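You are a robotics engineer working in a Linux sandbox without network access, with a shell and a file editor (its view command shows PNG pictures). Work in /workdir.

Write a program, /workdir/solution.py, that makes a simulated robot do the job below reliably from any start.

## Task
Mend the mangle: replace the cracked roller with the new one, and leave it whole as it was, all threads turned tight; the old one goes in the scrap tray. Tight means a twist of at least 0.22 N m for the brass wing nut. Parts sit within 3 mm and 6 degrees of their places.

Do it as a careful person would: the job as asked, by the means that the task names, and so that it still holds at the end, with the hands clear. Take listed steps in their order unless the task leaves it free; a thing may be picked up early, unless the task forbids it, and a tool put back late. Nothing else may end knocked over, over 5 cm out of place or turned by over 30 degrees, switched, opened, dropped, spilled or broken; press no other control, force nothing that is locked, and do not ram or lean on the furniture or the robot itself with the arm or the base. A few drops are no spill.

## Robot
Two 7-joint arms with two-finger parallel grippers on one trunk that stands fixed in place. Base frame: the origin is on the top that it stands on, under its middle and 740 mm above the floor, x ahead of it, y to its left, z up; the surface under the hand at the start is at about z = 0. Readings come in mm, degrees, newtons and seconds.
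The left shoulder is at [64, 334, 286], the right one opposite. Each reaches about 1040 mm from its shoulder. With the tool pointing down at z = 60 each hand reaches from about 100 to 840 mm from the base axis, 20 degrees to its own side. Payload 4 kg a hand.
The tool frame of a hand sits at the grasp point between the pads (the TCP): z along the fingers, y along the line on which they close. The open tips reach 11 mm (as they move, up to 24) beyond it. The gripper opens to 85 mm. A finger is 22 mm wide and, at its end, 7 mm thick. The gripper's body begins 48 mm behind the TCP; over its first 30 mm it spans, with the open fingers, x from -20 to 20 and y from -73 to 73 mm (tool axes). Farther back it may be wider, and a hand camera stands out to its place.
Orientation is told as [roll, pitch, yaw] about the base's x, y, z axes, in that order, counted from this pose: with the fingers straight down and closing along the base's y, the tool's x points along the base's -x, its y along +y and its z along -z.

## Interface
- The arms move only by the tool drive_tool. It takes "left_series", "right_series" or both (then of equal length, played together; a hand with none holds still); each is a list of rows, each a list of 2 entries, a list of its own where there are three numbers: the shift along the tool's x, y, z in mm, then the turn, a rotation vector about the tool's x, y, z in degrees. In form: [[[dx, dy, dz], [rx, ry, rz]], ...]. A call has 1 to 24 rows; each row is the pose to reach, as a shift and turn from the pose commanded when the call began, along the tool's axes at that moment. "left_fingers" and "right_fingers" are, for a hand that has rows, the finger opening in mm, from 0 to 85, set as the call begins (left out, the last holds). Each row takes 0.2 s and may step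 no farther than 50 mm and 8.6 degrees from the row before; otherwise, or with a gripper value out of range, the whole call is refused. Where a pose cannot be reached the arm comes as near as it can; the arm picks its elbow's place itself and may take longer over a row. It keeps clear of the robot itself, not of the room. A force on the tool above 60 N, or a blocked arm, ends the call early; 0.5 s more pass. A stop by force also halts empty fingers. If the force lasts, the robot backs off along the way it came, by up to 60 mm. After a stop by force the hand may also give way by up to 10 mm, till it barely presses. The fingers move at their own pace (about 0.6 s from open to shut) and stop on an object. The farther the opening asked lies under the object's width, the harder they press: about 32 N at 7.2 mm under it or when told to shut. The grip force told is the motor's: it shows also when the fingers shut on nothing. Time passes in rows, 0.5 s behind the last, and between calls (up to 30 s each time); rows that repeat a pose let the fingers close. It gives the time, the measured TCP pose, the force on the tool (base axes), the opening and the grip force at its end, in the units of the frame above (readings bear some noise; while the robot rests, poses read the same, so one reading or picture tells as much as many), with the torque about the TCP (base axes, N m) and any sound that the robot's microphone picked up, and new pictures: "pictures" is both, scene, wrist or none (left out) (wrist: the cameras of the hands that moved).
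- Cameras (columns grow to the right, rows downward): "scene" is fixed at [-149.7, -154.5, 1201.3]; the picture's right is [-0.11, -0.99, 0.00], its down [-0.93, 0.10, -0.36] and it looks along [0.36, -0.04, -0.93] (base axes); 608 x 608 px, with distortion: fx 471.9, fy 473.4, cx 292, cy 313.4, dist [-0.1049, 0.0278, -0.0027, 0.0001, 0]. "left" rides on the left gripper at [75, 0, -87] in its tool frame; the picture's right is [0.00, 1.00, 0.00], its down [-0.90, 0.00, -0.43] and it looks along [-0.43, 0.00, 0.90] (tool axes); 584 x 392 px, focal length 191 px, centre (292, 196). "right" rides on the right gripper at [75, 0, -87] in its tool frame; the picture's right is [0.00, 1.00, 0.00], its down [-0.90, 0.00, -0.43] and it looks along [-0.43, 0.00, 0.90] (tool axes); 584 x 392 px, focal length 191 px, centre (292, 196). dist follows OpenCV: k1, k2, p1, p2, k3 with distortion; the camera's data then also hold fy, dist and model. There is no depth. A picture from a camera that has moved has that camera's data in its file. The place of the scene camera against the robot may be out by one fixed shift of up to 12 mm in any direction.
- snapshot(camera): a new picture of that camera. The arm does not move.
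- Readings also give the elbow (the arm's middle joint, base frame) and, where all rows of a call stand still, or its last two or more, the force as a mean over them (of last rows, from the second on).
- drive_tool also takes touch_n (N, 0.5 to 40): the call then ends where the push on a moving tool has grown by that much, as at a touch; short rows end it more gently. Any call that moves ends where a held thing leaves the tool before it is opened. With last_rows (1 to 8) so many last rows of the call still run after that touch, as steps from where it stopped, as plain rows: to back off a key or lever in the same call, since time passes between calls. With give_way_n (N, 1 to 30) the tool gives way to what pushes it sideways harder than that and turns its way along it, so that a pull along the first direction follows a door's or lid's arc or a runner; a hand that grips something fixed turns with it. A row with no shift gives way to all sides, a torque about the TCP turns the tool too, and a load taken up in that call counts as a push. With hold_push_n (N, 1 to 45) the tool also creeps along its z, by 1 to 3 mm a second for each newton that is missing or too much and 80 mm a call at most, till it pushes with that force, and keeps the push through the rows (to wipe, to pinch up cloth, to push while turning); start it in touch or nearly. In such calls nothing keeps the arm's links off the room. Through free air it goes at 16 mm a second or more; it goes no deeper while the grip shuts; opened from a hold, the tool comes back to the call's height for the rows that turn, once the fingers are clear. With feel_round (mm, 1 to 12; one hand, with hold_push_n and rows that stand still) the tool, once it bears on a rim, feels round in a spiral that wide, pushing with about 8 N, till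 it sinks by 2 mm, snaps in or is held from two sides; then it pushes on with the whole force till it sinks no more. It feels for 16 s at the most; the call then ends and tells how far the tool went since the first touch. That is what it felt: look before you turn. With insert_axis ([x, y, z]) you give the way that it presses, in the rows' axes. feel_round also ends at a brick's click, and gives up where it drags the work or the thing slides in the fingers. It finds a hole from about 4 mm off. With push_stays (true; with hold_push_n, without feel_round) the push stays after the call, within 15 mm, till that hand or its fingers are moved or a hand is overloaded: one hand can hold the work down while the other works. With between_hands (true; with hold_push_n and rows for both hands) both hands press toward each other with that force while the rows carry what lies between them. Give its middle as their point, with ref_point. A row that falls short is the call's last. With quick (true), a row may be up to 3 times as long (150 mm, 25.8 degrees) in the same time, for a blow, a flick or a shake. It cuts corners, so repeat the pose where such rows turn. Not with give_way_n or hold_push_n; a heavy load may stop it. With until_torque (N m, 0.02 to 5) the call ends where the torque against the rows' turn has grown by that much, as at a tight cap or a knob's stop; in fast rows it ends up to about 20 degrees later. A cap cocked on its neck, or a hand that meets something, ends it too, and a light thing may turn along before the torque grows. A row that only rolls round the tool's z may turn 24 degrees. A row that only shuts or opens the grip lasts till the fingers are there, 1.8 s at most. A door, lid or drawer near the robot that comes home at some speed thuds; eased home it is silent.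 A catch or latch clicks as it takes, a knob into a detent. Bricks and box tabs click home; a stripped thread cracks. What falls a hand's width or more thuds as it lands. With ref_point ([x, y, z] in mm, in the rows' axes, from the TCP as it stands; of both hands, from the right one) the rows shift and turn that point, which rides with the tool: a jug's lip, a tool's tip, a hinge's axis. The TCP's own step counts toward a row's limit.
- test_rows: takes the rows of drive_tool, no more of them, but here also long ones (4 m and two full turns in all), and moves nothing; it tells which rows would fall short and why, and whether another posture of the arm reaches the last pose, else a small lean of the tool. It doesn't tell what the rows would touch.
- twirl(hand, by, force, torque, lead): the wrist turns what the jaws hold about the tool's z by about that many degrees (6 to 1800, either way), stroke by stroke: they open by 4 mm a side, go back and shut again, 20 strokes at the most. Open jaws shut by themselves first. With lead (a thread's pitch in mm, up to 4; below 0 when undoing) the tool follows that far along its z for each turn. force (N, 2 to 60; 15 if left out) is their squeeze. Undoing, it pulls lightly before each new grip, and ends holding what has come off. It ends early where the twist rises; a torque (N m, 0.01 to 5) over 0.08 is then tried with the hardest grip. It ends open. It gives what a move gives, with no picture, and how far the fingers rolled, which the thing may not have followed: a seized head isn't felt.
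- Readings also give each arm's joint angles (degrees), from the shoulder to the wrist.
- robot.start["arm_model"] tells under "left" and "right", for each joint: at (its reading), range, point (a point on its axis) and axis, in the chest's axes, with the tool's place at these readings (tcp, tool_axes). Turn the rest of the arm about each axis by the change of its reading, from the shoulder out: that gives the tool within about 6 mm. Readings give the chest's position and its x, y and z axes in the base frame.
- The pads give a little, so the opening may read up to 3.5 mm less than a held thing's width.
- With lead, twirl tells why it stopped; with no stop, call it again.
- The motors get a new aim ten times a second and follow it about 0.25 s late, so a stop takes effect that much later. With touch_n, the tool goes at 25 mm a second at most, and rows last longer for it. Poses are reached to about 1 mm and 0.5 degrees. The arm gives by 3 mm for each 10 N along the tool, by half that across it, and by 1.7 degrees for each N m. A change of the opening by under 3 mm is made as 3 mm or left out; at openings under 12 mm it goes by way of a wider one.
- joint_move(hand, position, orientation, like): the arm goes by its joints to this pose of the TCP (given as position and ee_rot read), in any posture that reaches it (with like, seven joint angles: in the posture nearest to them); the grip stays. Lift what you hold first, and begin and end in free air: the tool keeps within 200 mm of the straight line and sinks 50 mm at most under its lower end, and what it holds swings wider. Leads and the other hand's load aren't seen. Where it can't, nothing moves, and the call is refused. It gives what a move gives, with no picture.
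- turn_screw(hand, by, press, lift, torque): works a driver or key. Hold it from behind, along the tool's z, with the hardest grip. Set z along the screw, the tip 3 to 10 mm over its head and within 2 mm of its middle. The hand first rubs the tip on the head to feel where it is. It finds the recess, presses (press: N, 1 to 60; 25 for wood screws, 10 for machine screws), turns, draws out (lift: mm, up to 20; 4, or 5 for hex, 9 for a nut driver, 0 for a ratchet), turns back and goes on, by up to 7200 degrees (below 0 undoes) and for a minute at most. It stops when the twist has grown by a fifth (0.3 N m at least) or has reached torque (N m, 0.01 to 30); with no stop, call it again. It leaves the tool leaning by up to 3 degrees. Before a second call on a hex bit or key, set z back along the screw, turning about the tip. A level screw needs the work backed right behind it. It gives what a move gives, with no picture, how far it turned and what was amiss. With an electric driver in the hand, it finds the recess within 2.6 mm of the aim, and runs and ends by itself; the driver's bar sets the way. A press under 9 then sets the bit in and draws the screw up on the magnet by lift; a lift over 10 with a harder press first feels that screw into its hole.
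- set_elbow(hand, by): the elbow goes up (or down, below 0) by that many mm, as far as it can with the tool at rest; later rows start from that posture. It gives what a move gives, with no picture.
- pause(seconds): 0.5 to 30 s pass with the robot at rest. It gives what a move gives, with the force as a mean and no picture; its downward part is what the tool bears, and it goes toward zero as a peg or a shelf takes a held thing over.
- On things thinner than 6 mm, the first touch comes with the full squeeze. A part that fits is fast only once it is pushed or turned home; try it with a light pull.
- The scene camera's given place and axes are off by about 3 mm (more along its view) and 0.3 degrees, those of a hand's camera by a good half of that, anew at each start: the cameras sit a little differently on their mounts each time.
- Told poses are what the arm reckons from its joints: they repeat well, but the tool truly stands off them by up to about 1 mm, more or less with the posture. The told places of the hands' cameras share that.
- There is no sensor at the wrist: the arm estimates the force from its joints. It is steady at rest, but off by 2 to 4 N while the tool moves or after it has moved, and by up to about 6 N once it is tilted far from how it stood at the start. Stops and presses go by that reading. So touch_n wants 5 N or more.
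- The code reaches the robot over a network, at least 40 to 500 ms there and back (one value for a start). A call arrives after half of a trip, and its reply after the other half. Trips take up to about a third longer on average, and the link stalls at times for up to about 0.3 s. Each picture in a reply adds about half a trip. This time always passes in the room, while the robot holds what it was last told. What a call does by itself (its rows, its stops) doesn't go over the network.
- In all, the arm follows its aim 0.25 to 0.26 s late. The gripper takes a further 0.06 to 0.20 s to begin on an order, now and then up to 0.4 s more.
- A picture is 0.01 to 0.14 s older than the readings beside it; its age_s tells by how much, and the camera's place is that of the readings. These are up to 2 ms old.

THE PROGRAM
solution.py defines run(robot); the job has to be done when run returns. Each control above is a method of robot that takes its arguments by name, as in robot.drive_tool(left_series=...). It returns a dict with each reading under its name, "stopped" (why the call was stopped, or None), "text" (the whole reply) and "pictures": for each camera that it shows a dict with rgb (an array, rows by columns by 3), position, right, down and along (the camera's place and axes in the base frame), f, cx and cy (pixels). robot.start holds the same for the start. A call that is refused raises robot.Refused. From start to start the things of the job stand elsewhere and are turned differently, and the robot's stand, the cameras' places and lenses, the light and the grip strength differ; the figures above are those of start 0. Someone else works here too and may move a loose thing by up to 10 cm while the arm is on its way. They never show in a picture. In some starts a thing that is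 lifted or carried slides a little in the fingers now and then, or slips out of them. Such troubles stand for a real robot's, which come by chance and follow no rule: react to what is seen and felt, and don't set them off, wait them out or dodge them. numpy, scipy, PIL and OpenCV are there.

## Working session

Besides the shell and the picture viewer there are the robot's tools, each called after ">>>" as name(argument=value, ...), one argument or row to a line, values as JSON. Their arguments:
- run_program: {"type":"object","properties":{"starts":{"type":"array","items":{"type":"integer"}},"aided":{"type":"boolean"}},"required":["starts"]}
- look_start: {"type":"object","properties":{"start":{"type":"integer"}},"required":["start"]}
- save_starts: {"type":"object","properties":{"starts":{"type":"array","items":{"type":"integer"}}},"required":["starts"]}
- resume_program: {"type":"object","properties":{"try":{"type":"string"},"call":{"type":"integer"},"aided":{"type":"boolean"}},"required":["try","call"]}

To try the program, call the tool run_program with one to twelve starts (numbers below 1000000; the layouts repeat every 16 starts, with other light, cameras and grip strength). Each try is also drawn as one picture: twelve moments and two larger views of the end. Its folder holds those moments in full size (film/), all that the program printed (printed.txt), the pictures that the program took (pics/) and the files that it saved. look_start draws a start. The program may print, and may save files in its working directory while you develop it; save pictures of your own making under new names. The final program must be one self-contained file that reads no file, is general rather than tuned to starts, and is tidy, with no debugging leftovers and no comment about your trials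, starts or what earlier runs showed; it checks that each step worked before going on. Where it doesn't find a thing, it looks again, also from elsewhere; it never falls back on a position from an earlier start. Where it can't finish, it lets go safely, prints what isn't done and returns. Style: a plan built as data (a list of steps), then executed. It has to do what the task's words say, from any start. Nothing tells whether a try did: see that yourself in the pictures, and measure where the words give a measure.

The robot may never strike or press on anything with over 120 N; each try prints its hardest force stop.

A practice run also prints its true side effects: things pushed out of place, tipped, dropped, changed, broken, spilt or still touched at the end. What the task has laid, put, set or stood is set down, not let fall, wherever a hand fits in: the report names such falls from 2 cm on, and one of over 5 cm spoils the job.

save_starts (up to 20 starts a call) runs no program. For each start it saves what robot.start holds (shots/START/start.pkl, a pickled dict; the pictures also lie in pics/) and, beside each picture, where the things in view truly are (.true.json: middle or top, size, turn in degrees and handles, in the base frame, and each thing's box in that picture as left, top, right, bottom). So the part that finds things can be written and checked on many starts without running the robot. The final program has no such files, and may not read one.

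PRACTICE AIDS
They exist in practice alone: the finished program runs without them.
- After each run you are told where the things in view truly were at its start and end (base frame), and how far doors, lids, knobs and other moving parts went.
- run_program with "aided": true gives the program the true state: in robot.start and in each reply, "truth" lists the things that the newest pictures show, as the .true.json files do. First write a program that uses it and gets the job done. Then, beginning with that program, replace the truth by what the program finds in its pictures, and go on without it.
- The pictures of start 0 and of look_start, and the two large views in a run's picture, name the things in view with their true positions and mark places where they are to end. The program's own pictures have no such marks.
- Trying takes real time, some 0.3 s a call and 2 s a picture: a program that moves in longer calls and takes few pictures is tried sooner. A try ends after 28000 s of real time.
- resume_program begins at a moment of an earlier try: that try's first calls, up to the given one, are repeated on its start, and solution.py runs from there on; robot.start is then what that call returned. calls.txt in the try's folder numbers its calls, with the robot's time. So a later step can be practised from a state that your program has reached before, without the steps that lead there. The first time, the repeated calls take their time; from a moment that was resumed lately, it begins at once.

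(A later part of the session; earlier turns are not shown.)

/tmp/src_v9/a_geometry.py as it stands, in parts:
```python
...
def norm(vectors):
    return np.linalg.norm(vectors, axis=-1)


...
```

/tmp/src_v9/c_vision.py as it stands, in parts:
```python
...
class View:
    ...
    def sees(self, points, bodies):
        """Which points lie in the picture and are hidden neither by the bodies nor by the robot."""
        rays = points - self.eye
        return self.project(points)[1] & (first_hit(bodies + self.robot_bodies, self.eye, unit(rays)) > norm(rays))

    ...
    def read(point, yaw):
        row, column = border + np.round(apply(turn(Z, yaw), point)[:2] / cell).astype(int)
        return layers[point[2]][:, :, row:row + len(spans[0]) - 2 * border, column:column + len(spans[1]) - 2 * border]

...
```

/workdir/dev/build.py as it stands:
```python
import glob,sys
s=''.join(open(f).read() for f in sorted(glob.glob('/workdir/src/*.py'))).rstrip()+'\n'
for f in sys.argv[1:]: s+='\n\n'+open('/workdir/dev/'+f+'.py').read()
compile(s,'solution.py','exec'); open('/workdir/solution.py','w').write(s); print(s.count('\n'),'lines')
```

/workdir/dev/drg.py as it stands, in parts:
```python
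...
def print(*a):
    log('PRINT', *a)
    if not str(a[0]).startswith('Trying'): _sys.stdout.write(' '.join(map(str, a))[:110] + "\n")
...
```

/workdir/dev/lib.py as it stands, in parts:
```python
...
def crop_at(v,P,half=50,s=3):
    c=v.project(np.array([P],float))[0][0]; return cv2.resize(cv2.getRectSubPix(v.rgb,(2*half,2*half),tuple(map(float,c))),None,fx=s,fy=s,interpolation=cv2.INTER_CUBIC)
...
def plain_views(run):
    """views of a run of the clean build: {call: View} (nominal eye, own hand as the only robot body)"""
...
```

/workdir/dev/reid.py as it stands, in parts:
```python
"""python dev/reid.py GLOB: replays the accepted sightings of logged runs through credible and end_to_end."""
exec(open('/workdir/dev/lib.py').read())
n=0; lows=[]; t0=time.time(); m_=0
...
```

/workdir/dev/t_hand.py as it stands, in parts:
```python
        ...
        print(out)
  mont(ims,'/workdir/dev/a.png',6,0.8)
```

```bash
cd /workdir; cat src/e_arm.py; ls runs/039_start73; cat runs/039_start73/printed.txt; ls runs/039_start73/pics | grep png | wc -l; tail -5 runs/039_start73/calls.txt
```

```text
# ---------------------------------------------------------------- the arms

WIDE_OPEN, MOST_ROWS = 85, 24
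TRAVEL_PACE, GENTLE_PACE, NEAR_PACE, TOUCH_PACE = 40.0, 20.0, 5.0, 1.2  # mm for each row


class Setback(Exception):
    """Something did not go as it was meant to, but may at another try."""


class Stuck(Setback):
    """An arm cannot go a way from the posture that it is in."""


class Lost(Exception):
    """A thing cannot be found anywhere."""


def eased(count):
    """Shares of a way, in steps of 1 / count at most, that begin and end gently."""
    speeds = np.ones(int(np.ceil(count)) + (count > 1))
    speeds[[0, -1]] = 0.5
    return np.cumsum(speeds) / speeds.sum()


def between(start, goal, share):
    return shift(share * (goal - start)[:3, 3]) @ start @ turn(rotation_vector(inverse(start) @ goal), share)


def straight(start, goal, pace):
    length, degrees = apart(start, goal)
    return [between(start, goal, share) for share in eased(max(length / pace, degrees / 7, 1))]


def raised(pose, height):
    return shift(0, 0, height) @ pose


class Arm:
    """One arm: its readings, its reach and its plain moves."""

    def __init__(self, rig, side):
        self.rig, self.side = rig, side
        model = rig.readings["arm_model"][side]
        shoulder = np.array([*model["point"][0][:2], model["point"][1][2]])
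        self.shoulder = rig.readings["chest position"] + shoulder @ np.array(rig.readings["chest axes"])
        self.foot, self.outward = shift(*self.shoulder[:2], 0), np.sign(self.shoulder[1])
        self.bearing_sign = np.sign(model["axis"][0][2])
        self.roll_sign = -np.sign(np.dot(model["axis"][-1], model["tool_axes"][2]))
        self.eye = CAMERA_IN_TOOL
        self.aim, self.parked = self.pose, self.bodies()

    def reading(self, name):
        return np.asarray(self.rig.readings[f"{self.side}_{name}"], float)

    @property
    def pose(self):
        pose = shift(self.reading("position"))
        pose[:3, :3] = Rotation.from_euler("xyz", self.reading("ee_rot"), degrees=True).as_matrix()
        return pose @ FINGERS_DOWN

    @property
    def opening(self):
        return float(self.reading("grip_width"))

    @property
    def wound_up(self):
        """Whether the shoulder's joints have turned against each other till one is near its end."""
        return abs(self.reading("joint angles")[:3]).max() > 160

    def bodies(self):
        joints = [self.shoulder, self.reading("elbow"), apply(self.pose, -WRIST_TO_TCP * Z)]
        return [Body(link, shift(a) @ turn(swing(Z, b - a))) for link, a, b in zip(ARM_LINKS, joints, joints[1:])
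                ] + [Body(hand(round(self.opening)), self.pose)]

    def elbow(self, pose):
        """Where the elbow is for a pose, when it stands upright."""
        wrist = apply(pose, -WRIST_TO_TCP * Z) - self.shoulder
        span = norm(wrist)
        rise = np.degrees(np.arccos((span ** 2 + UPPER_ARM ** 2 - FOREARM ** 2) / (2 * span * UPPER_ARM)))
        return self.shoulder + UPPER_ARM * apply(turn(unit(np.cross(wrist, Z)), rise), unit(wrist))

    def polar(self, pose):
        """A pose as the wrist's radius and bearing from the shoulder, the TCP's height, roll and lean."""
        wrist = apply(pose, -WRIST_TO_TCP * Z) - self.shoulder
        local = turn(Z, -heading(wrist)) @ pose
        lean = swing(-Z, local[:3, 2])
        return np.array([norm(wrist[:2]), heading(wrist), pose[2, 3], heading((turn(-lean) @ local)[:, 0]), *lean[:2]])

    def from_polar(self, radius, bearing, height, roll=0, lean_x=0, lean_y=0):
        pose = (shift(self.shoulder) @ turn(Z, bearing) @ shift(radius, 0, 0) @ turn([lean_x, lean_y, 0])
                @ turn(Z, roll + 180) @ FINGERS_DOWN @ shift(0, 0, WRIST_TO_TCP))
        return raised(pose, height - pose[2, 3])

    def upright(self, bearing, roll):
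        """A pose in which the upper arm can stand straight up."""
        return self.from_polar(FOREARM, bearing, self.shoulder[2] + UPPER_ARM - WRIST_TO_TCP, roll)

    def strain(self, pose, leeway=0):
        """How awkward a pose is for the arm: 0 is easy, and infinite is out of its reach."""
        wrist = apply(pose, -WRIST_TO_TCP * Z)
        radius, bearing, _, roll = self.polar(pose)[:4]
        span = norm(wrist - self.shoulder)
        if (min(span - 250, 722 - span, radius - 105, 112 - abs(bearing - 12 * self.outward)) < -leeway
                or span > UPPER_ARM + FOREARM - 3 or angle(wrist - self.elbow(pose), pose[:3, 2]) > 112 + leeway):
            return np.inf
        return np.interp(abs(roll), [90, 155, 180], [0, 1, 5]) + ramp(span, 600, 722) + 0.5 * ramp(span, 280, 249)

    def arc(self, start, goal, bulge=0, pace=TRAVEL_PACE):
        """The way between two poses round the shoulder, which keeps the wrist within its range."""
        first, last = self.polar(start), self.polar(goal)
        roll = self.roll_sign * self.reading("joint angles")[-1]
        first[3] = roll + wrap(first[3] - roll) if abs(first[3]) > 150 else first[3]

        def along(share):
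            radius, *rest = first + share * (last - first)
            return self.from_polar(radius + bulge * np.sin(np.pi * share), *rest)

        steps = [apart(along(share), along(share + 0.05)) for share in np.arange(0, 1, 0.05)]
        return [along(share) for share in eased(max(*20 * np.max(steps, axis=0) / [pace, 8], 1))]

    def drive(self, rows, fingers=None, tested=False, **options):
        """Drive the rows and keep track of the commanded pose; the answer is why the arm stopped, if it did."""
        options[f"{self.side}_series"] = np.round(rows, 3).tolist()
        if tested and self.rig.call("test_rows", **options).get(f"{self.side} hand would fall short"):
            raise Stuck("the arm cannot go that way")
        if fingers is not None:
            options[f"{self.side}_fingers"] = float(min(fingers, WIDE_OPEN))
        stopped = self.rig.call("drive_tool", **options)["stopped"]
        goal, unloaded = self.aim @ shift(rows[-1][0]) @ turn(rows[-1][1]), norm(self.reading("wrist_force")) < 5
        short = np.any(np.greater(apart(self.pose, goal), (12, 5)))
        self.aim = between(goal, self.pose, 1 if stopped or short else 0.3 * unloaded)
        if short and not stopped:
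            raise Stuck("the arm fell short of its aim")
        return stopped

    def follow(self, poses, **options):
        while poses:
            steps = [inverse(self.aim) @ pose for pose in poses[:MOST_ROWS]]
            rows = list(itertools.takewhile(lambda row: norm(row[1]) < 170,
                                            [(step[:3, 3], rotation_vector(step)) for step in steps]))
            if stopped := self.drive(rows, **options):
                return stopped
            poses = poses[len(rows):]
        return None

    def run(self, poses, **options):
        if stopped := self.follow(poses, **options):
            raise Setback(stopped)

    def raise_elbow(self):
        with contextlib.suppress(Setback):
            self.rig.call("set_elbow", hand=self.side, by=200)

    def unwind(self, goal):
        """Go by the joints to a pose high above everything, in the plainest posture that reaches it."""
        _, bearing, _, roll = self.polar(goal)[:4]
        turned = Rotation.from_matrix((goal @ FINGERS_DOWN)[:3, :3]).as_euler("xyz", degrees=True)
        self.raise_elbow()
        self.rig.call("joint_move", hand=self.side, position=goal[:3, 3].tolist(), orientation=turned.tolist(),
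                      like=np.array([self.bearing_sign * bearing, 0, 0, 90, 0, 90, self.roll_sign * roll]).tolist())
        self.aim = self.pose

    def swing_to(self, goal):
        try:
            self.run(self.arc(self.aim, goal), tested=True)
        except Stuck:
            self.unwind(goal)

    def rise(self, height, pace, **options):
        """Go straight up, or down if the height is negative."""
        return self.follow(straight(self.aim, raised(self.aim, height), pace), **options)

    def lower(self, pose):
        """Go down toward a pose till a touch, slowest where one is likely; the answer is how far too high it came."""
        for height, pace in ((max((self.aim - pose)[2, 3] - 28, 8), TOUCH_PACE), (8, NEAR_PACE), (-18, TOUCH_PACE)):
            if (self.aim - pose)[2, 3] > height + 1 and self.rise(height - (self.aim - pose)[2, 3], pace, touch_n=7):
                break
        return (self.pose - pose)[2, 3]

    def fingers(self, opening):
        self.drive(np.zeros((1, 2, 3)), opening)

    def feel_round(self):
        """Rub the held part round on what it has met, till it finds its way down."""
        with contextlib.suppress(Stuck):
            self.drive(np.zeros((3, 2, 3)), hold_push_n=8, feel_round=5, insert_axis=(-self.aim[2, :3]).tolist())
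        self.aim = self.pose

    def twist(self, degrees, step, centre, offset, **options):
        """Turn anticlockwise about the upright line through a point, and meanwhile move by an offset.

        With the elbow off to one side the hand may stop short; the elbow is then stood up for the next move.
        """
        shares = np.linspace(0, 1, int(abs(degrees) / step) + 2)[1:]
        poses = [shift(centre + share * offset) @ turn(Z, share * degrees) @ shift(-centre) @ self.aim
                 for share in shares]
        axis = -Z if step > 8 else self.aim[2, :3]
        try:
            return self.drive([((inverse(self.aim) @ pose)[:3, 3], axis * share * degrees)
                               for share, pose in zip(shares, poses)], **options)
        except Stuck:
            self.raise_elbow()
            return None

    def look(self):
        return View(self.rig.picture(self.side), self.rig.bodies(), apply(self.pose, self.eye))

    def find_eye(self):
        """Learn how the camera sits on its mount from where it sees the open pads."""
        self.fingers(WIDE_OPEN)
        view = View(self.rig.picture(self.side), [], apply(self.pose, self.eye))
        pads = fit([Body(OPEN_PADS, HERE)], self.pose, [view], [], UNTURNED, 8)
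        pads = fit([Body(OPEN_PADS, HERE)], pads.pose, [view], [], UNTURNED, 3)
        if pads.support < CONVINCING:
            raise Setback(f"the {self.side} camera does not show the fingers")
        self.eye = apply(inverse(pads.pose), view.eye)


class Rig:
    """The whole robot, with its latest readings."""

    def __init__(self, robot):
        self.robot, self.readings = robot, dict(robot.start)
        self.arms = [Arm(self, "left"), Arm(self, "right")]
        self.trunk = [Body(MAST, HERE)] + [Body(ARM_BASE, arm.foot) for arm in self.arms]

    def call(self, control, **arguments):
        try:
            reply = getattr(self.robot, control)(**arguments)
        except self.robot.Refused as refusal:
            raise Stuck(f"{control} was refused: {refusal}") from refusal
        self.readings.update(reply)
        return reply

    def other(self, arm):
        return self.arms[1 - self.arms.index(arm)]

    def bodies(self):
        return self.trunk + [link for arm in self.arms for link in arm.bodies()]

    def picture(self, camera):
        return self.call("snapshot", camera=camera)["pictures"][camera]

    def overview(self):
        picture = self.picture("scene")
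        return View(picture, self.bodies(), picture["position"])


calls.txt
film
film.png
pics
printed.txt
solution.py
Trying again with the spring, plain end: stopped in row 11 (right hand): the held thing left the tool; the commanded pose is now the measured one
Trying again with the spring, plain end: stopped in row 16 (right hand): the held thing left the tool; the commanded pose is now the measured one
Trying again with the spring, plain end: stopped in row 15 (right hand): the held thing left the tool; the commanded pose is now the measured one
Trying again with the spring, plain end: no grip reaches it
Trying again with the spring, plain end: the fingers shut to 0 mm, not 30 mm
Trying again with the spring, plain end: no grip reaches it
Trying again with the spring, plain end: no grip reaches it
Trying again with the spring, plain end: the fingers shut to 0 mm, not 30 mm
Stopped: the spring, plain end is nowhere to be seen. Not done: refit the spring, plain end; refit the pressure bar; refit the wing nut, crank end; refit the wing nut, plain end; see that the cracked roller is still in the scrap tray; take the hands clear
317
1821 3236.2 s test_rows
1822 3241.3 s drive_tool
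1823 3241.4 s test_rows
1824 3242.5 s drive_tool
1825 3245.0 s set_elbow
```

```bash
cd /workdir; python dev/build.py && python dev/lint.py; cp solution.py /tmp/sol_cand_040.py; (timeout 280 python dev/mock.py 3 2>&1 | tail -5) & (timeout 280 python dev/mock.py 9 slip 2>&1 | tail -5); wait
```

```text
1897 lines
unused attr __doc__
unused local look_again {'view'}
Traceback (most recent call last):
  File "/workdir/dev/mock.py", line 4, in <module>
    s=int(sys.argv[1]); slip=float(sys.argv[2]) if len(sys.argv)>2 else 0
                             ~~~~~^^^^^^^^^^^^^
ValueError: could not convert string to float: 'slip'
The mangle is mended.
558 calls 1166 s
```

```bash
cd /workdir; cat > /tmp/v73.py <<'E'
exec(open('/workdir/dev/lib.py').read())
V=plain_views('039_start73')
P=np.array([447,10,18.])
L=[(n,v) for n,v in V.items() if v.sees(P[None],[])[0] and norm(v.eye-P)<260]
print([(n,v.side,round(norm(v.eye-P))) for n,v in L])
ims=[]
for n,v in L[-40:]:
    im=crop_at(v,P,60,2); cv2.putText(im,str(n),(3,15),0,0.5,(255,0,0),1); ims.append(im)
while len(ims)%8: ims.append(0*ims[0])
cv2.imwrite('/workdir/dev/a.png',np.vstack([np.hstack(ims[i:i+8]) for i in range(0,len(ims),8)])[...,::-1])
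E
python /tmp/v73.py
```

```text
[(165, 'left', 232), (828, 'right', 202), (831, 'right', 167), (857, 'right', 187), (860, 'right', 218)]
```

View /workdir/dev/a.png

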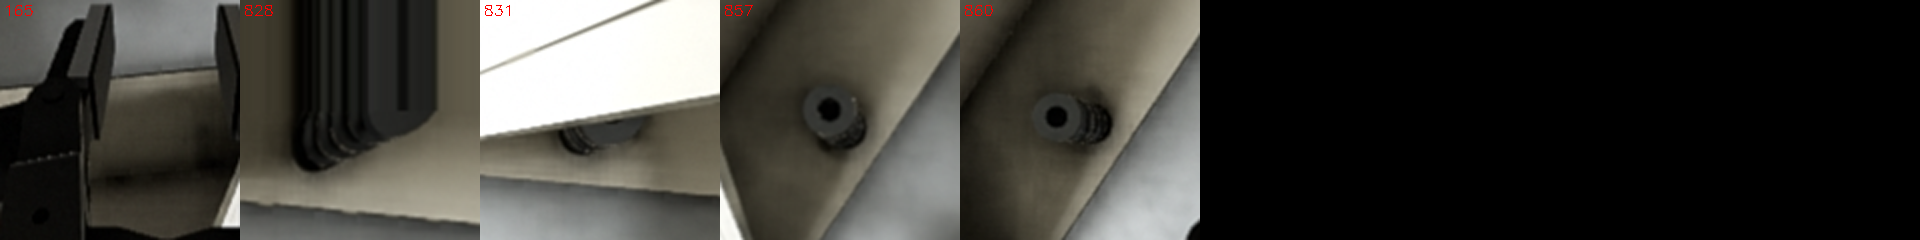

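```bash
cd /workdir; cat > /tmp/v73b.py <<'E'
exec(open('/workdir/dev/lib.py').read())
V=plain_views('039_start73')
ns=[n for n in V if 380<n<960]
print([(n,V[n].side[0],V[n].tool[:3,3].round().astype(int).tolist()) for n in ns])
E
python /tmp/v73b.py; grep -n "" runs/039_start73/calls.txt | sed -n 1,3p
```

```text
[(391, 'r', [328, -473, 91]), (402, 'r', [393, -425, 88]), (405, 'r', [320, -419, 88]), (410, 'r', [177, 30, 177]), (413, 'r', [131, -33, 178]), (436, 'l', [28, -148, 92]), (449, 'l', [66, -79, 92]), (452, 'l', [-6, -108, 92]), (459, 'l', [261, -286, 268]), (462, 'l', [184, -275, 268]), (483, 'r', [358, -537, 90]), (494, 'r', [436, -489, 92]), (497, 'r', [358, -478, 92]), (500, 'r', [189, -493, 171]), (503, 'r', [53, -522, 172]), (510, 'r', [265, -260, 223]), (513, 'r', [236, -141, 223]), (524, 'r', [131, -559, 89]), (535, 'r', [187, -489, 172]), (538, 'r', [52, -520, 171]), (541, 'r', [179, -488, 164]), (544, 'r', [60, -520, 163]), (555, 'r', [264, 68, 120]), (558, 'r', [145, 37, 120]), (572, 'r', [195, -192, 236]), (582, 'r', [104, -185, 222]), (585, 'r', [190, -272, 223]), (588, 'r', [292, -535, 92]), (591, 'r', [354, -582, 93]), (657, 'r', [194, -347, 250]), (695, 'r', [213, -431, 179]), (698, 'r', [259, -367, 178]), (713, 'l', [77, -85, 92]), (716, 'l', [2, -103, 93]), (739, 'l', [194, -74, 253]), (755, 'l', [99, -33, 179]), (758, 'l', [130, -105, 178]), (774, 'r', [337, -393, 89]), (777, 'r', [286, -444, 89]), (787, 'r', [198, -341, 258]), (805, 'r', [202, -418, 197]), (808, 'r', [242, -358, 196]), (811, 'r', [339, -301, 88]), (814, 'r', [403, -269, 88]), (828, 'r', [344, -129, 89]), (831, 'r', [406, -95, 89]), (836, 'r', [135, -108, 196]), (839, 'r', [206, -110, 196]), (844, 'r', [371, 92, 233]), (847, 'r', [198, 95, 233]), (850, 'r', [221, -72, 233]),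 (854, 'r', [419, -72, 233]), (857, 'r', [405, -70, 83]), (860, 'r', [465, -110, 95]), (863, 'r', [409, -40, 200]), (866, 'r', [468, -79, 213]), (869, 'r', [408, -45, 200]), (872, 'r', [467, -83, 212]), (879, 'l', [247, 400, 449]), (880, 'r', [129, -519, 449]), (888, 'l', [358, 332, 379]), (891, 'l', [335, 202, 380]), (894, 'l', [272, 79, 379]), (899, 'r', [360, -330, 379]), (902, 'r', [336, -202, 380]), (905, 'r', [272, -78, 381]), (921, 'r', [72, -121, 139]), (924, 'r', [92, -51, 138]), (929, 'r', [152, -515, 139]), (932, 'r', [222, -497, 138]), (935, 'r', [413, -531, 84]), (938, 'r', [431, -601, 83]), (948, 'r', [49, 196, 92]), (951, 'r', [118, 212, 105]), (955, 'r', [99, -106, 134]), (958, 'r', [118, -36, 133])]
1:1 0.8 s drive_tool
2:2 0.8 s snapshot
3:3 1.6 s drive_tool
```

View /workdir/runs/039_start73/film.png

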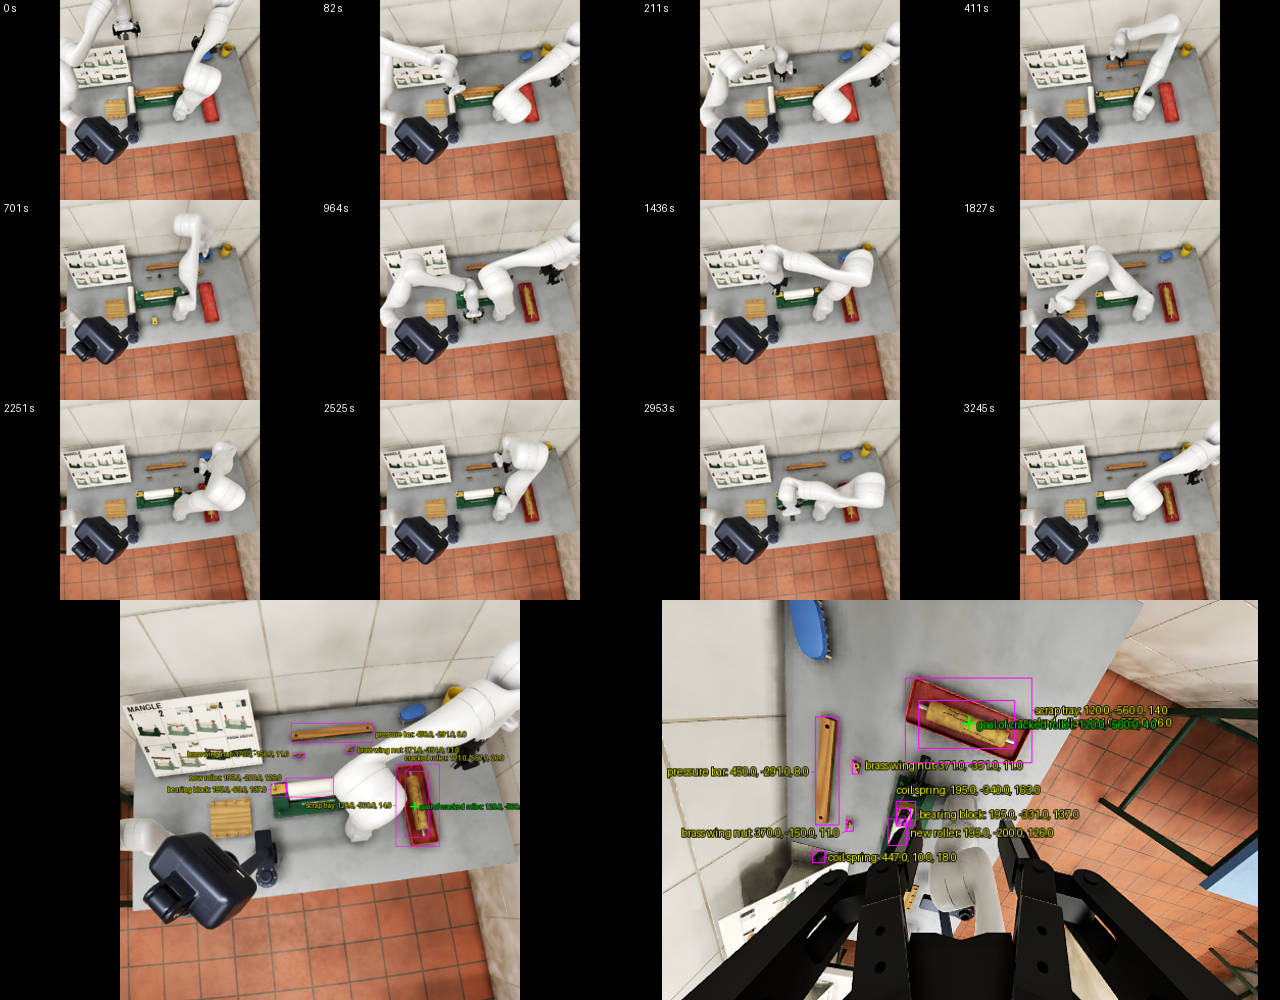

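```bash
cd /workdir; (timeout 400 python dev/mock.py 9 0.15 2>&1 | tail -5) & (timeout 400 python dev/mock.py 11 2>&1 | tail -3); wait; cmp solution.py /tmp/sol_cand_040.py && echo same
```

```text
The mangle is mended.
535 calls 1128 s
Trying again with the block, plain end: the arm cannot go that way
Trying again with the block, plain end: left the tool
Trying again with the block, plain end: the arm cannot go that way
Stopped: the block, plain end could not be brought to its place. Not done: refit the block, plain end; refit the spring, crank end; refit the spring, plain end; refit the pressure bar; refit the wing nut, crank end; refit the wing nut, plain end; see that the cracked roller is still in the scrap tray; take the hands clear
580 calls 1690 s
same
```

```bash
cd /workdir; cat dev/mock.py; (timeout 500 python dev/mock.py 9 0.03 2>&1 | tail -12) & (timeout 500 python dev/mock.py 1 0.03 2>&1 | tail -12); wait
```

```text
"""python dev/mock.py LAYOUT [slip chance]: runs solution.py's logic on a kinematic stand-in with perfect vision."""
import sys,os,pickle,random
os.environ['OPENBLAS_NUM_THREADS']='1'
s=int(sys.argv[1]); slip=float(sys.argv[2]) if len(sys.argv)>2 else 0
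os.makedirs(f'/tmp/mock{s}',exist_ok=True); os.chdir(f'/tmp/mock{s}'); random.seed(s)
exec(compile(open('/workdir/solution.py').read(),'/workdir/solution.py','exec'))
P=pickle.load(open(f'/workdir/runs/011_start{s}/v001.pkl','rb')); P['rgb']=cv2.imdecode(P['rgb'],1)
def fit(b,pose,*a): return Fit(pose,.7,100)
def _sight(k,pose,*a): return Sighting(.7,pose)
if '_S' not in globals(): sight=_sight
D=pickle.load(open(f'/tmp/scene{s}.pkl','rb'))
def fm(S,v):
    S.mangle=D[0]
    for n,p in D[1].items(): S.things[n].pose=p
    return True
def mb(S,v): S.clutter=[Body(LEAFLET_STAND if c is None else Shape([c]),p) for c,p in D[2]]; S.walls,S.bare,S.top=D[3:]
Scene.find_mangle=fm; Scene.map_bench=mb; Scene.find_leaflet=lambda *a:0; Scene.candidates=lambda S,t,*a:[[t.pose]]
def up(name):
    f=sys._getframe()
    while f:
        if f.f_code.co_name==name: return f.f_locals
        f=f.f_back
class R:
    class Refused(Exception): pass
    start=P['readings']; rd=dict(start); n=0
    def snapshot(s,camera): return {'pictures':{camera:P}}
    def test_rows(s,**k): return {'text':'','left hand would fall short':random.random()<slip,'right hand would fall short':random.random()<slip}
    def set_elbow(s,**k): return dict(s.rd,stopped=None,text='')
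    def joint_move(s,hand,position,orientation,like): s.rd[hand+'_position']=position; s.rd[hand+'_ee_rot']=orientation; return dict(s.rd,stopped=None,text='')
    def drive_tool(s,**k):
        side='left' if 'left_series' in k else 'right'; rd=s.rd; s.n+=1
        T=shift(rd[side+'_position']); T[:3,:3]=Rotation.from_euler('xyz',rd[side+'_ee_rot'],degrees=True).as_matrix(); T=T0=T@FINGERS_DOWN; stop=None
        rows=k[side+'_series']; assert 1<=len(rows)<=24,len(rows)
        for d,r in rows:
            N=T0@shift(d)@turn(r); l,a=apart(T,N); assert l<=50 and a<=(24 if norm(np.array(r[:2]))<1e-6 else 8.6),(l,a); T=N; rd['clock']=round(rd['clock']+max(.2,l/25*('touch_n' in k)),1)
            if (L:=up('lower')) and T[2,3]<L['pose'][2,3]: stop='touch'; break
        rd['clock']+=.7; tq=0
        if (L:=up('on')) and L['self'].nut[2]<=NUT_Z+.01: tq=.6*bool(up('tighten')); stop='torque' if 'until_torque' in k else None
        if side+'_fingers' in k: rd[side+'_grip_width']=k[side+'_fingers'] or (up('shut')['self'].width if up('shut') else 0)
        elif (up('hover') or up('take')) and not up('off') and random.random()<slip: rd[side+'_grip_width']=0; stop='left the tool'
        rd[side+'_position']=T[:3,3].round(1).tolist(); rd[side+'_ee_rot']=Rotation.from_matrix((T@FINGERS_DOWN)[:3,:3]).as_euler('xyz',degrees=True).round(1).tolist()
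        a=[a for a in up('drive')['self'].rig.arms if a.side==side][0]; rd[side+'_elbow']=a.elbow(T).tolist(); rd[side+'_joint angles']=[0]*6+[a.roll_sign*a.polar(T)[3]]
        rd[side+'_ft_torque']=[0,0,tq]
        return dict(rd,stopped=stop,text='')
r=R(); run(r); print(r.n,'calls',round(r.rd['clock']),'s')
Trying again with the spring, plain end: left the tool
Trying again with the spring, crank end: left the tool
Trying again with the block, crank end: left the tool
Trying again with the wing nut, crank end: left the tool
The mangle is mended.
547 calls 1194 s
Trying again with the block, crank end: left the tool
Trying again with the new roller: left the tool
Trying again with the new roller: left the tool
Trying again with the spring, crank end: left the tool
The mangle is mended.
612 calls 1404 s
```

>>> run_program(
  starts=[76,77,78,79,80,81,82,83,84,85,86,87],
)

```text
start 76: the program ran to its end; ended at 1677 s after 877 calls; force stops 0; side effects: none; picture: runs/040_start76/film.png
truly, at the start (base frame, mm): new roller middle [196.0, -20.0, 28.0], turned -33.0 degrees; pressure bar middle [245.0, -300.0, 186.0], turned -90.0 degrees; bearing block middle [245.0, -169.0, 137.0], turned 90.0 degrees; coil spring middle [245.0, -159.0, 163.0], turned -90.0 degrees; bearing block middle [245.0, -431.0, 137.0], turned -90.0 degrees; coil spring middle [245.0, -441.0, 163.0], turned -90.0 degrees; brass wing nut middle [245.0, -159.0, 204.0], turned -90.0 degrees; brass wing nut middle [245.0, -441.0, 204.0], turned -90.0 degrees; cracked roller middle [245.0, -300.0, 126.0], turned -90.0 degrees; mangle scrap top [170.0, -660.0, 4.0], turned -90.0 degrees; mangle leaflet middle [481.0, 17.0, 133.0], turned -86.0 degrees; table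 mangle crank middle [245.0, -333.0, 74.0], turned to 0.0 degrees (shut 0.0, open 360.0); roller rest middle [218.0, 13.0, 6.0], turned -123.0 degrees
truly, at the end (base frame, mm): new roller middle [244.0, -300.0, 126.0], turned -90.0 degrees; pressure bar middle [245.0, -300.0, 186.0], turned -90.0 degrees; bearing block middle [244.0, -170.0, 137.0], turned 90.0 degrees; coil spring middle [245.0, -158.0, 163.0], turned -138.0 degrees; bearing block middle [245.0, -430.0, 137.0], turned -90.0 degrees; brass wing nut middle [245.0, -159.0, 204.0], turned -48.0 degrees; brass wing nut middle [245.0, -441.0, 204.0], turned 21.0 degrees; cracked roller middle [171.0, -658.0, 26.0], turned 180.0 degrees; mangle scrap top [170.0, -660.0, 4.0], turned -90.0 degrees; table mangle crank middle [245.0, -333.0, 74.0], turned to 0.0 degrees (shut 0.0, open 360.0)
truly, parts that move: table mangle crank turns from 0 (shut) to 360 (open) degrees: 0 at the start, 0 to 0 on the way, 0 at the end
The mangle is mended.

start 77: the program ran to its end; ended at 1690 s after 862 calls; force stops 0; side effects: none; picture: runs/040_start77/film.png
truly, at the start (base frame, mm): new roller middle [183.0, 66.0, 28.0], turned 31.0 degrees; pressure bar middle [245.0, -250.0, 186.0], turned -90.0 degrees; bearing block middle [245.0, -119.0, 137.0], turned 90.0 degrees; bearing block middle [245.0, -381.0, 137.0], turned -90.0 degrees; brass wing nut middle [245.0, -109.0, 204.0], turned -90.0 degrees; brass wing nut middle [245.0, -391.0, 204.0], turned -90.0 degrees; cracked roller middle [245.0, -250.0, 126.0], turned -90.0 degrees; mangle scrap top [170.0, -610.0, 4.0], turned -90.0 degrees; mangle leaflet middle [453.0, 147.0, 133.0], turned -88.0 degrees; table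 mangle crank middle [245.0, -283.0, 74.0], turned to 0.0 degrees (shut 0.0, open 360.0)
truly, at the end (base frame, mm): new roller middle [244.0, -251.0, 126.0], turned 90.0 degrees; pressure bar middle [245.0, -250.0, 186.0], turned -90.0 degrees; bearing block middle [245.0, -119.0, 137.0], turned 91.0 degrees; bearing block middle [246.0, -380.0, 137.0], turned -89.0 degrees; brass wing nut middle [245.0, -109.0, 204.0], turned -21.0 degrees; brass wing nut middle [245.0, -391.0, 204.0], turned -102.0 degrees; cracked roller middle [170.0, -610.0, 26.0], turned 180.0 degrees; mangle scrap top [170.0, -610.0, 4.0], turned -90.0 degrees
truly, parts that move: table mangle crank turns from 0 (shut) to 360 (open) degrees: 0 at the start, 0 to 0 on the way, 0 at the end
The mangle is mended.

start 78: the program ran to its end; ended at 1517 s after 882 calls; force stops 0; side effects: none; picture: runs/040_start78/film.png
truly, at the start (base frame, mm): new roller middle [113.0, -147.0, 23.0], turned 87.0 degrees; pressure bar middle [245.0, -250.0, 186.0], turned -90.0 degrees; bearing block middle [245.0, -119.0, 137.0], turned 90.0 degrees; coil spring middle [245.0, -109.0, 163.0], turned -90.0 degrees; bearing block middle [245.0, -381.0, 137.0], turned -90.0 degrees; coil spring middle [245.0, -391.0, 163.0], turned -90.0 degrees; brass wing nut middle [245.0, -109.0, 204.0], turned -90.0 degrees; brass wing nut middle [245.0, -391.0, 204.0], turned -90.0 degrees; cracked roller middle [245.0, -250.0, 126.0], turned -90.0 degrees; mangle scrap top [170.0, -610.0, 4.0], turned -90.0 degrees; mangle leaflet middle [458.0, 113.0, 133.0], turned -95.0 degrees; table mangle crank middle [245.0, -283.0, 74.0], turned to 0.0 degrees (shut 0.0, open 360.0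)
truly, at the end (base frame, mm): new roller middle [244.0, -251.0, 126.0], turned 90.0 degrees; pressure bar middle [245.0, -250.0, 186.0], turned -90.0 degrees; bearing block middle [246.0, -119.0, 137.0], turned 90.0 degrees; coil spring middle [246.0, -109.0, 163.0], turned -87.0 degrees; bearing block middle [245.0, -380.0, 137.0], turned -90.0 degrees; coil spring middle [245.0, -390.0, 163.0], turned 67.0 degrees; brass wing nut middle [245.0, -109.0, 204.0], turned -30.0 degrees; brass wing nut middle [245.0, -391.0, 204.0], turned -110.0 degrees; cracked roller middle [170.0, -608.0, 26.0], turned 180.0 degrees; mangle scrap top [170.0, -610.0, 4.0], turned -90.0 degrees
truly, parts that move: table mangle crank turns from 0 (shut) to 360 (open) degrees: 0 at the start, 0 to 0 on the way, 0 at the end
Trying again with the spring, crank end: the fingers shut to 0 mm, not 21 mm
The mangle is mended.

start 79: the program ran to its end; ended at 1453 s after 894 calls; force stops 0; side effects: none; picture: runs/040_start79/film.png
truly, at the start (base frame, mm): new roller middle [255.0, 98.0, 28.0], turned -23.0 degrees; pressure bar middle [245.0, -200.0, 186.0], turned -90.0 degrees; bearing block middle [245.0, -69.0, 137.0], turned 90.0 degrees; bearing block middle [245.0, -330.0, 137.0], turned -90.0 degrees; coil spring middle [245.0, -341.0, 163.0], turned -90.0 degrees; brass wing nut middle [245.0, -59.0, 204.0], turned -90.0 degrees; brass wing nut middle [245.0, -341.0, 204.0], turned -90.0 degrees; cracked roller middle [245.0, -200.0, 126.0], turned -90.0 degrees; mangle scrap top [170.0, -560.0, 4.0], turned -90.0 degrees; table mangle crank middle [245.0, -232.0, 74.0], turned to 0.0 degrees (shut 0.0, open 360.0); scrubbing brush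 middle [540.0, -620.0, 21.0], turned -75.0 degrees; scrap tray middle [170.0, -560.0, 14.0], turned -90.0 degrees
truly, at the end (base frame, mm): new roller middle [244.0, -199.0, 126.0], turned 90.0 degrees; pressure bar middle [246.0, -200.0, 186.0], turned -90.0 degrees; bearing block middle [244.0, -70.0, 137.0], turned 90.0 degrees; bearing block middle [245.0, -330.0, 137.0], turned -90.0 degrees; coil spring middle [246.0, -340.0, 163.0], turned -178.0 degrees; brass wing nut middle [245.0, -59.0, 204.0], turned -35.0 degrees; brass wing nut middle [245.0, -341.0, 204.0], turned -98.0 degrees; cracked roller middle [170.0, -562.0, 26.0], turned -180.0 degrees; mangle scrap top [170.0, -560.0, 4.0], turned -90.0 degrees; scrap tray middle [170.0, -560.0, 14.0], turned -90.0 degrees
truly, parts that move: table mangle crank turns from 0 (shut) to 360 (open) degrees: 0 at the start, 0 to 0 on the way, 0 at the end
The mangle is mended.

start 80: the program ran to its end; ended at 1826 s after 882 calls; force stops 0; side effects: none; picture: runs/040_start80/film.png
truly, at the start (base frame, mm): new roller middle [237.0, -59.0, 23.0], turned -178.0 degrees; pressure bar middle [245.0, -250.0, 186.0], turned -90.0 degrees; bearing block middle [245.0, -119.0, 137.0], turned 90.0 degrees; bearing block middle [245.0, -381.0, 137.0], turned -90.0 degrees; brass wing nut middle [245.0, -109.0, 204.0], turned -90.0 degrees; brass wing nut middle [245.0, -391.0, 204.0], turned -90.0 degrees; cracked roller middle [245.0, -250.0, 126.0], turned -90.0 degrees; mangle scrap top [170.0, -610.0, 4.0], turned -90.0 degrees; mangle leaflet middle [476.0, 173.0, 133.0], turned -90.0 degrees; scrubbing brush middle [540.0, -670.0, 21.0], turned -75.0 degrees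; table mangle crank middle [245.0, -283.0, 74.0], turned to 0.0 degrees (shut 0.0, open 360.0)
truly, at the end (base frame, mm): new roller middle [246.0, -250.0, 126.0], turned 90.0 degrees; pressure bar middle [246.0, -250.0, 186.0], turned -90.0 degrees; bearing block middle [246.0, -119.0, 137.0], turned 91.0 degrees; bearing block middle [245.0, -381.0, 137.0], turned -90.0 degrees; brass wing nut middle [245.0, -109.0, 204.0], turned -32.0 degrees; brass wing nut middle [245.0, -391.0, 204.0], turned -108.0 degrees; cracked roller middle [168.0, -612.0, 26.0], turned 180.0 degrees; mangle scrap top [170.0, -610.0, 4.0], turned -90.0 degrees
truly, parts that move: table mangle crank turns from 0 (shut) to 360 (open) degrees: 0 at the start, 0 to 0 on the way, 0 at the end
The mangle is mended.

start 81: the program ran to its end; ended at 1509 s after 877 calls; force stops 0; side effects: none; picture: runs/040_start81/film.png
truly, at the start (base frame, mm): new roller middle [78.0, 104.0, 28.0], turned 7.0 degrees; pressure bar middle [195.0, -200.0, 186.0], turned -90.0 degrees; bearing block middle [195.0, -69.0, 137.0], turned 90.0 degrees; coil spring middle [195.0, -59.0, 163.0], turned -90.0 degrees; bearing block middle [195.0, -331.0, 137.0], turned -90.0 degrees; coil spring middle [195.0, -341.0, 163.0], turned -90.0 degrees; brass wing nut middle [195.0, -59.0, 204.0], turned -90.0 degrees; brass wing nut middle [195.0, -341.0, 204.0], turned -90.0 degrees; cracked roller middle [195.0, -200.0, 126.0], turned -90.0 degrees; mangle scrap top [120.0, -560.0, 4.0], turned -90.0 degrees; table mangle crank middle [195.0, -233.0, 74.0], turned to 0.0 degrees (shut 0.0, open 360.0); mangle leaflet middle [382.0, 183.0, 133.0], turned -93.0 degrees
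truly, at the end (base frame, mm): new roller middle [194.0, -201.0, 126.0], turned 90.0 degrees; pressure bar middle [195.0, -200.0, 186.0], turned -90.0 degrees; bearing block middle [195.0, -69.0, 137.0], turned 90.0 degrees; coil spring middle [195.0, -59.0, 163.0], turned -149.0 degrees; bearing block middle [195.0, -330.0, 137.0], turned -90.0 degrees; coil spring middle [196.0, -341.0, 163.0], turned 88.0 degrees; brass wing nut middle [195.0, -59.0, 204.0], turned -66.0 degrees; brass wing nut middle [195.0, -341.0, 204.0], turned -117.0 degrees; cracked roller middle [119.0, -561.0, 26.0], turned -180.0 degrees; mangle scrap top [120.0, -560.0, 4.0], turned -90.0 degrees; mangle leaflet middle [382.0, 183.0, 133.0], turned -93.0 degrees; scrap tray middle [120.0, -560.0, 14.0], turned -90.0 degrees
truly, parts that move: table mangle crank turns from 0 (shut) to 360 (open) degrees: 0 at the start, 0 to 0 on the way, 0 at the end
The mangle is mended.

start 82: the program ran to its end; ended at 1481 s after 886 calls; force stops 0; side effects: none; picture: runs/040_start82/film.png
truly, at the start (base frame, mm): new roller middle [81.0, 142.0, 23.0], turned -153.0 degrees; pressure bar middle [245.0, 150.0, 186.0], turned -90.0 degrees; bearing block middle [245.0, 281.0, 137.0], turned 90.0 degrees; coil spring middle [245.0, 291.0, 163.0], turned -90.0 degrees; bearing block middle [245.0, 19.0, 137.0], turned -90.0 degrees; coil spring middle [245.0, 9.0, 163.0], turned -90.0 degrees; brass wing nut middle [245.0, 291.0, 204.0], turned -90.0 degrees; brass wing nut middle [245.0, 9.0, 204.0], turned -90.0 degrees; cracked roller middle [245.0, 150.0, 126.0], turned -90.0 degrees; mangle scrap top [170.0, -210.0, 4.0], turned -90.0 degrees; table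 mangle crank middle [245.0, 117.0, 74.0], turned to 0.0 degrees (shut 0.0, open 360.0)
truly, at the end (base frame, mm): new roller middle [245.0, 149.0, 126.0], turned -90.0 degrees; pressure bar middle [245.0, 151.0, 186.0], turned -90.0 degrees; bearing block middle [246.0, 280.0, 137.0], turned 90.0 degrees; coil spring middle [245.0, 291.0, 163.0], turned -88.0 degrees; bearing block middle [245.0, 19.0, 137.0], turned -90.0 degrees; coil spring middle [245.0, 9.0, 163.0], turned -121.0 degrees; brass wing nut middle [245.0, 291.0, 204.0], turned -89.0 degrees; brass wing nut middle [245.0, 9.0, 204.0], turned -62.0 degrees; cracked roller middle [169.0, -212.0, 26.0], turned 0.0 degrees; mangle scrap top [170.0, -210.0, 4.0], turned -90.0 degrees
truly, parts that move: table mangle crank turns from 0 (shut) to 360 (open) degrees: 0 at the start, 0 to 0 on the way, 0 at the end
The mangle is mended.

start 83: the program ran to its end; ended at 1870 s after 911 calls; force stops 0; side effects: none; picture: runs/040_start83/film.png
truly, at the start (base frame, mm): new roller middle [184.0, -48.0, 28.0], turned -1.0 degrees; pressure bar middle [245.0, -300.0, 186.0], turned -90.0 degrees; bearing block middle [245.0, -169.0, 137.0], turned 90.0 degrees; bearing block middle [245.0, -430.0, 137.0], turned -90.0 degrees; brass wing nut middle [245.0, -159.0, 204.0], turned -90.0 degrees; brass wing nut middle [245.0, -441.0, 204.0], turned -90.0 degrees; cracked roller middle [245.0, -300.0, 126.0], turned -90.0 degrees; mangle scrap top [170.0, -660.0, 4.0], turned -90.0 degrees; mangle leaflet middle [449.0, 70.0, 133.0], turned -84.0 degrees; table mangle crank middle [245.0, -332.0, 74.0], turned to 0.0 degrees (shut 0.0, open 360.0); roller rest middle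 [185.0, -8.0, 6.0], turned -91.0 degrees
truly, at the end (base frame, mm): new roller middle [245.0, -302.0, 126.0], turned -90.0 degrees; pressure bar middle [245.0, -300.0, 186.0], turned -90.0 degrees; bearing block middle [245.0, -169.0, 137.0], turned 90.0 degrees; bearing block middle [245.0, -431.0, 137.0], turned -90.0 degrees; brass wing nut middle [245.0, -159.0, 204.0], turned -16.0 degrees; brass wing nut middle [245.0, -441.0, 204.0], turned 18.0 degrees; cracked roller middle [170.0, -657.0, 26.0], turned -180.0 degrees; mangle scrap top [171.0, -660.0, 4.0], turned -90.0 degrees; table mangle crank middle [245.0, -332.0, 74.0], turned to 0.0 degrees (shut 0.0, open 360.0)
truly, parts that move: table mangle crank turns from 0 (shut) to 360 (open) degrees: 0 at the start, 0 to 0 on the way, 0 at the end
Trying again with the wing nut, crank end: the fingers shut to 0 mm, not 15 mm
The mangle is mended.

start 84: the program ran to its end; ended at 1524 s after 885 calls; force stops 0; side effects: none; picture: runs/040_start84/film.png
truly, at the start (base frame, mm): new roller middle [227.0, 64.0, 28.0], turned 19.0 degrees; pressure bar middle [245.0, -250.0, 186.0], turned -90.0 degrees; bearing block middle [245.0, -119.0, 137.0], turned 90.0 degrees; coil spring middle [245.0, -109.0, 163.0], turned -90.0 degrees; bearing block middle [245.0, -380.0, 137.0], turned -90.0 degrees; coil spring middle [245.0, -391.0, 163.0], turned -90.0 degrees; brass wing nut middle [245.0, -109.0, 204.0], turned -90.0 degrees; brass wing nut middle [245.0, -391.0, 204.0], turned -90.0 degrees; cracked roller middle [245.0, -250.0, 126.0], turned -90.0 degrees; mangle scrap top [170.0, -610.0, 4.0], turned -90.0 degrees; mangle leaflet middle [474.0, 50.0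, 133.0], turned -93.0 degrees; table mangle crank middle [245.0, -282.0, 74.0], turned to 0.0 degrees (shut 0.0, open 360.0)
truly, at the end (base frame, mm): new roller middle [244.0, -249.0, 126.0], turned 90.0 degrees; pressure bar middle [245.0, -250.0, 186.0], turned -90.0 degrees; bearing block middle [245.0, -120.0, 137.0], turned 90.0 degrees; coil spring middle [246.0, -109.0, 163.0], turned -98.0 degrees; bearing block middle [245.0, -381.0, 137.0], turned -90.0 degrees; coil spring middle [245.0, -392.0, 163.0], turned -112.0 degrees; brass wing nut middle [245.0, -109.0, 204.0], turned -24.0 degrees; brass wing nut middle [245.0, -391.0, 204.0], turned -98.0 degrees; cracked roller middle [170.0, -611.0, 26.0], turned 180.0 degrees; mangle scrap top [170.0, -610.0, 4.0], turned -90.0 degrees
truly, parts that move: table mangle crank turns from 0 (shut) to 360 (open) degrees: 0 at the start, 0 to 0 on the way, 0 at the end
Trying again with the wing nut, crank end: the fingers shut to 0 mm, not 15 mm
The mangle is mended.

start 85: the program ran to its end; ended at 1732 s after 958 calls; force stops 0; side effects: none; picture: runs/040_start85/film.png
truly, at the start (base frame, mm): new roller middle [206.0, -15.0, 28.0], turned -30.0 degrees; pressure bar middle [195.0, -300.0, 186.0], turned -90.0 degrees; bearing block middle [195.0, -169.0, 137.0], turned 90.0 degrees; coil spring middle [195.0, -159.0, 163.0], turned -90.0 degrees; bearing block middle [195.0, -431.0, 137.0], turned -90.0 degrees; coil spring middle [195.0, -441.0, 163.0], turned -90.0 degrees; brass wing nut middle [195.0, -159.0, 204.0], turned -90.0 degrees; brass wing nut middle [195.0, -441.0, 204.0], turned -90.0 degrees; cracked roller middle [195.0, -300.0, 126.0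], turned -90.0 degrees; mangle scrap top [120.0, -660.0, 4.0], turned -90.0 degrees; mangle leaflet middle [439.0, 69.0, 133.0], turned -89.0 degrees; scrubbing brush middle [490.0, -720.0, 21.0], turned -75.0 degrees; table mangle crank middle [195.0, -333.0, 74.0], turned to 0.0 degrees (shut 0.0, open 360.0)
truly, at the end (base frame, mm): new roller middle [196.0, -300.0, 126.0], turned -90.0 degrees; pressure bar middle [195.0, -300.0, 186.0], turned -90.0 degrees; bearing block middle [195.0, -170.0, 137.0], turned 90.0 degrees; coil spring middle [195.0, -158.0, 163.0], turned -32.0 degrees; bearing block middle [195.0, -431.0, 137.0], turned -90.0 degrees; brass wing nut middle [195.0, -159.0, 204.0], turned -70.0 degrees; brass wing nut middle [195.0, -441.0, 204.0], turned -7.0 degrees; cracked roller middle [120.0, -659.0, 26.0], turned 180.0 degrees; mangle scrap top [120.0, -660.0, 4.0], turned -90.0 degrees; table mangle crank middle [195.0, -333.0, 74.0], turned to 0.0 degrees (shut 0.0, open 360.0)
truly, parts that move: table mangle crank turns from 0 (shut) to 360 (open) degrees: 0 at the start, 0 to 0 on the way, 0 at the end
Trying again with the block, plain end: stopped in row 15 (right hand): the held thing left the tool; the commanded pose is now the measured one
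Trying again with the block, plain end: the fingers shut to 0 mm, not 32 mm
The mangle is mended.

start 86: the program ran to its end; ended at 1548 s after 927 calls; force stops 0; side effects: none; picture: runs/040_start86/film.png
truly, at the start (base frame, mm): new roller middle [226.0, -55.0, 23.0], turned 178.0 degrees; pressure bar middle [245.0, -250.0, 186.0], turned -90.0 degrees; bearing block middle [245.0, -119.0, 137.0], turned 90.0 degrees; coil spring middle [245.0, -109.0, 163.0], turned -90.0 degrees; bearing block middle [245.0, -380.0, 137.0], turned -90.0 degrees; coil spring middle [245.0, -391.0, 163.0], turned -90.0 degrees; brass wing nut middle [245.0, -109.0, 204.0], turned -90.0 degrees; brass wing nut middle [245.0, -391.0, 204.0], turned -90.0 degrees; cracked roller middle [245.0, -250.0, 126.0], turned -90.0 degrees; mangle scrap top [170.0, -610.0, 4.0], turned -90.0 degrees; mangle leaflet middle [438.0, 221.0, 133.0], turned -90.0 degrees; table mangle crank middle [245.0, -282.0, 74.0], turned to 0.0 degrees (shut 0.0, open 360.0); scrubbing brush middle [540.0, -670.0, 21.0], turned -75.0 degrees
truly, at the end (base frame, mm): new roller middle [244.0, -251.0, 126.0], turned 90.0 degrees; pressure bar middle [245.0, -250.0, 186.0], turned -90.0 degrees; bearing block middle [244.0, -120.0, 137.0], turned 90.0 degrees; coil spring middle [244.0, -108.0, 163.0], turned -112.0 degrees; bearing block middle [246.0, -381.0, 137.0], turned -90.0 degrees; coil spring middle [245.0, -392.0, 163.0], turned -82.0 degrees; brass wing nut middle [245.0, -109.0, 204.0], turned -70.0 degrees; brass wing nut middle [245.0, -391.0, 204.0], turned 33.0 degrees; cracked roller middle [170.0, -612.0, 26.0], turned 180.0 degrees; mangle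 scrap top [170.0, -610.0, 4.0], turned -90.0 degrees; mangle leaflet middle [438.0, 221.0, 133.0], turned -90.0 degrees
truly, parts that move: table mangle crank turns from 0 (shut) to 360 (open) degrees: 0 at the start, 0 to 0 on the way, 0 at the end
Trying again with the wing nut, crank end: stopped in row 14 (right hand): the held thing left the tool; the commanded pose is now the measured one
Trying again with the spring, plain end: stopped in row 16 (right hand): the held thing left the tool; the commanded pose is now the measured one
Trying again with the block, plain end: stopped in row 3 (right hand): the held thing left the tool; the commanded pose is now the measured one
The mangle is mended.

start 87: the program ran to its end; ended at 1648 s after 950 calls; force stops 0; side effects: none; picture: runs/040_start87/film.png
truly, at the start (base frame, mm): new roller middle [93.0, 110.0, 28.0], turned 4.0 degrees; pressure bar middle [195.0, -200.0, 186.0], turned -90.0 degrees; bearing block middle [195.0, -69.0, 137.0], turned 90.0 degrees; coil spring middle [195.0, -59.0, 163.0], turned -90.0 degrees; bearing block middle [195.0, -330.0, 137.0], turned -90.0 degrees; brass wing nut middle [195.0, -59.0, 204.0], turned -90.0 degrees; brass wing nut middle [195.0, -341.0, 204.0], turned -90.0 degrees; cracked roller middle [195.0, -200.0, 126.0], turned -90.0 degrees; scrubbing brush middle [490.0, -620.0, 21.0], turned -75.0 degrees; mangle leaflet middle [360.0, 242.0, 133.0], turned -87.0 degrees; table mangle crank middle [195.0, -232.0, 74.0], turned to 0.0 degrees (shut 0.0, open 360.0)
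truly, at the end (base frame, mm): new roller middle [194.0, -200.0, 126.0], turned 90.0 degrees; pressure bar middle [195.0, -200.0, 186.0], turned -90.0 degrees; bearing block middle [195.0, -70.0, 137.0], turned 90.0 degrees; coil spring middle [195.0, -60.0, 163.0], turned -90.0 degrees; bearing block middle [196.0, -331.0, 137.0], turned -90.0 degrees; brass wing nut middle [195.0, -59.0, 204.0], turned 106.0 degrees; brass wing nut middle [195.0, -341.0, 204.0], turned -88.0 degrees; cracked roller middle [120.0, -558.0, 26.0], turned 180.0 degrees; mangle scrap top [120.0, -560.0, 4.0], turned -90.0 degrees; mangle leaflet middle [360.0, 242.0, 133.0], turned -87.0 degrees; scrap tray middle [120.0, -560.0, 14.0], turned -90.0 degrees
truly, parts that move: table mangle crank turns from 0 (shut) to 360 (open) degrees: 0 at the start, 0 to 0 on the way, 0 at the end
Trying again with the block, plain end: stopped in row 8 (right hand): the held thing left the tool; the commanded pose is now the measured one
Trying again with the spring, crank end: it came to rest 57 mm too high
The mangle is mended.
```

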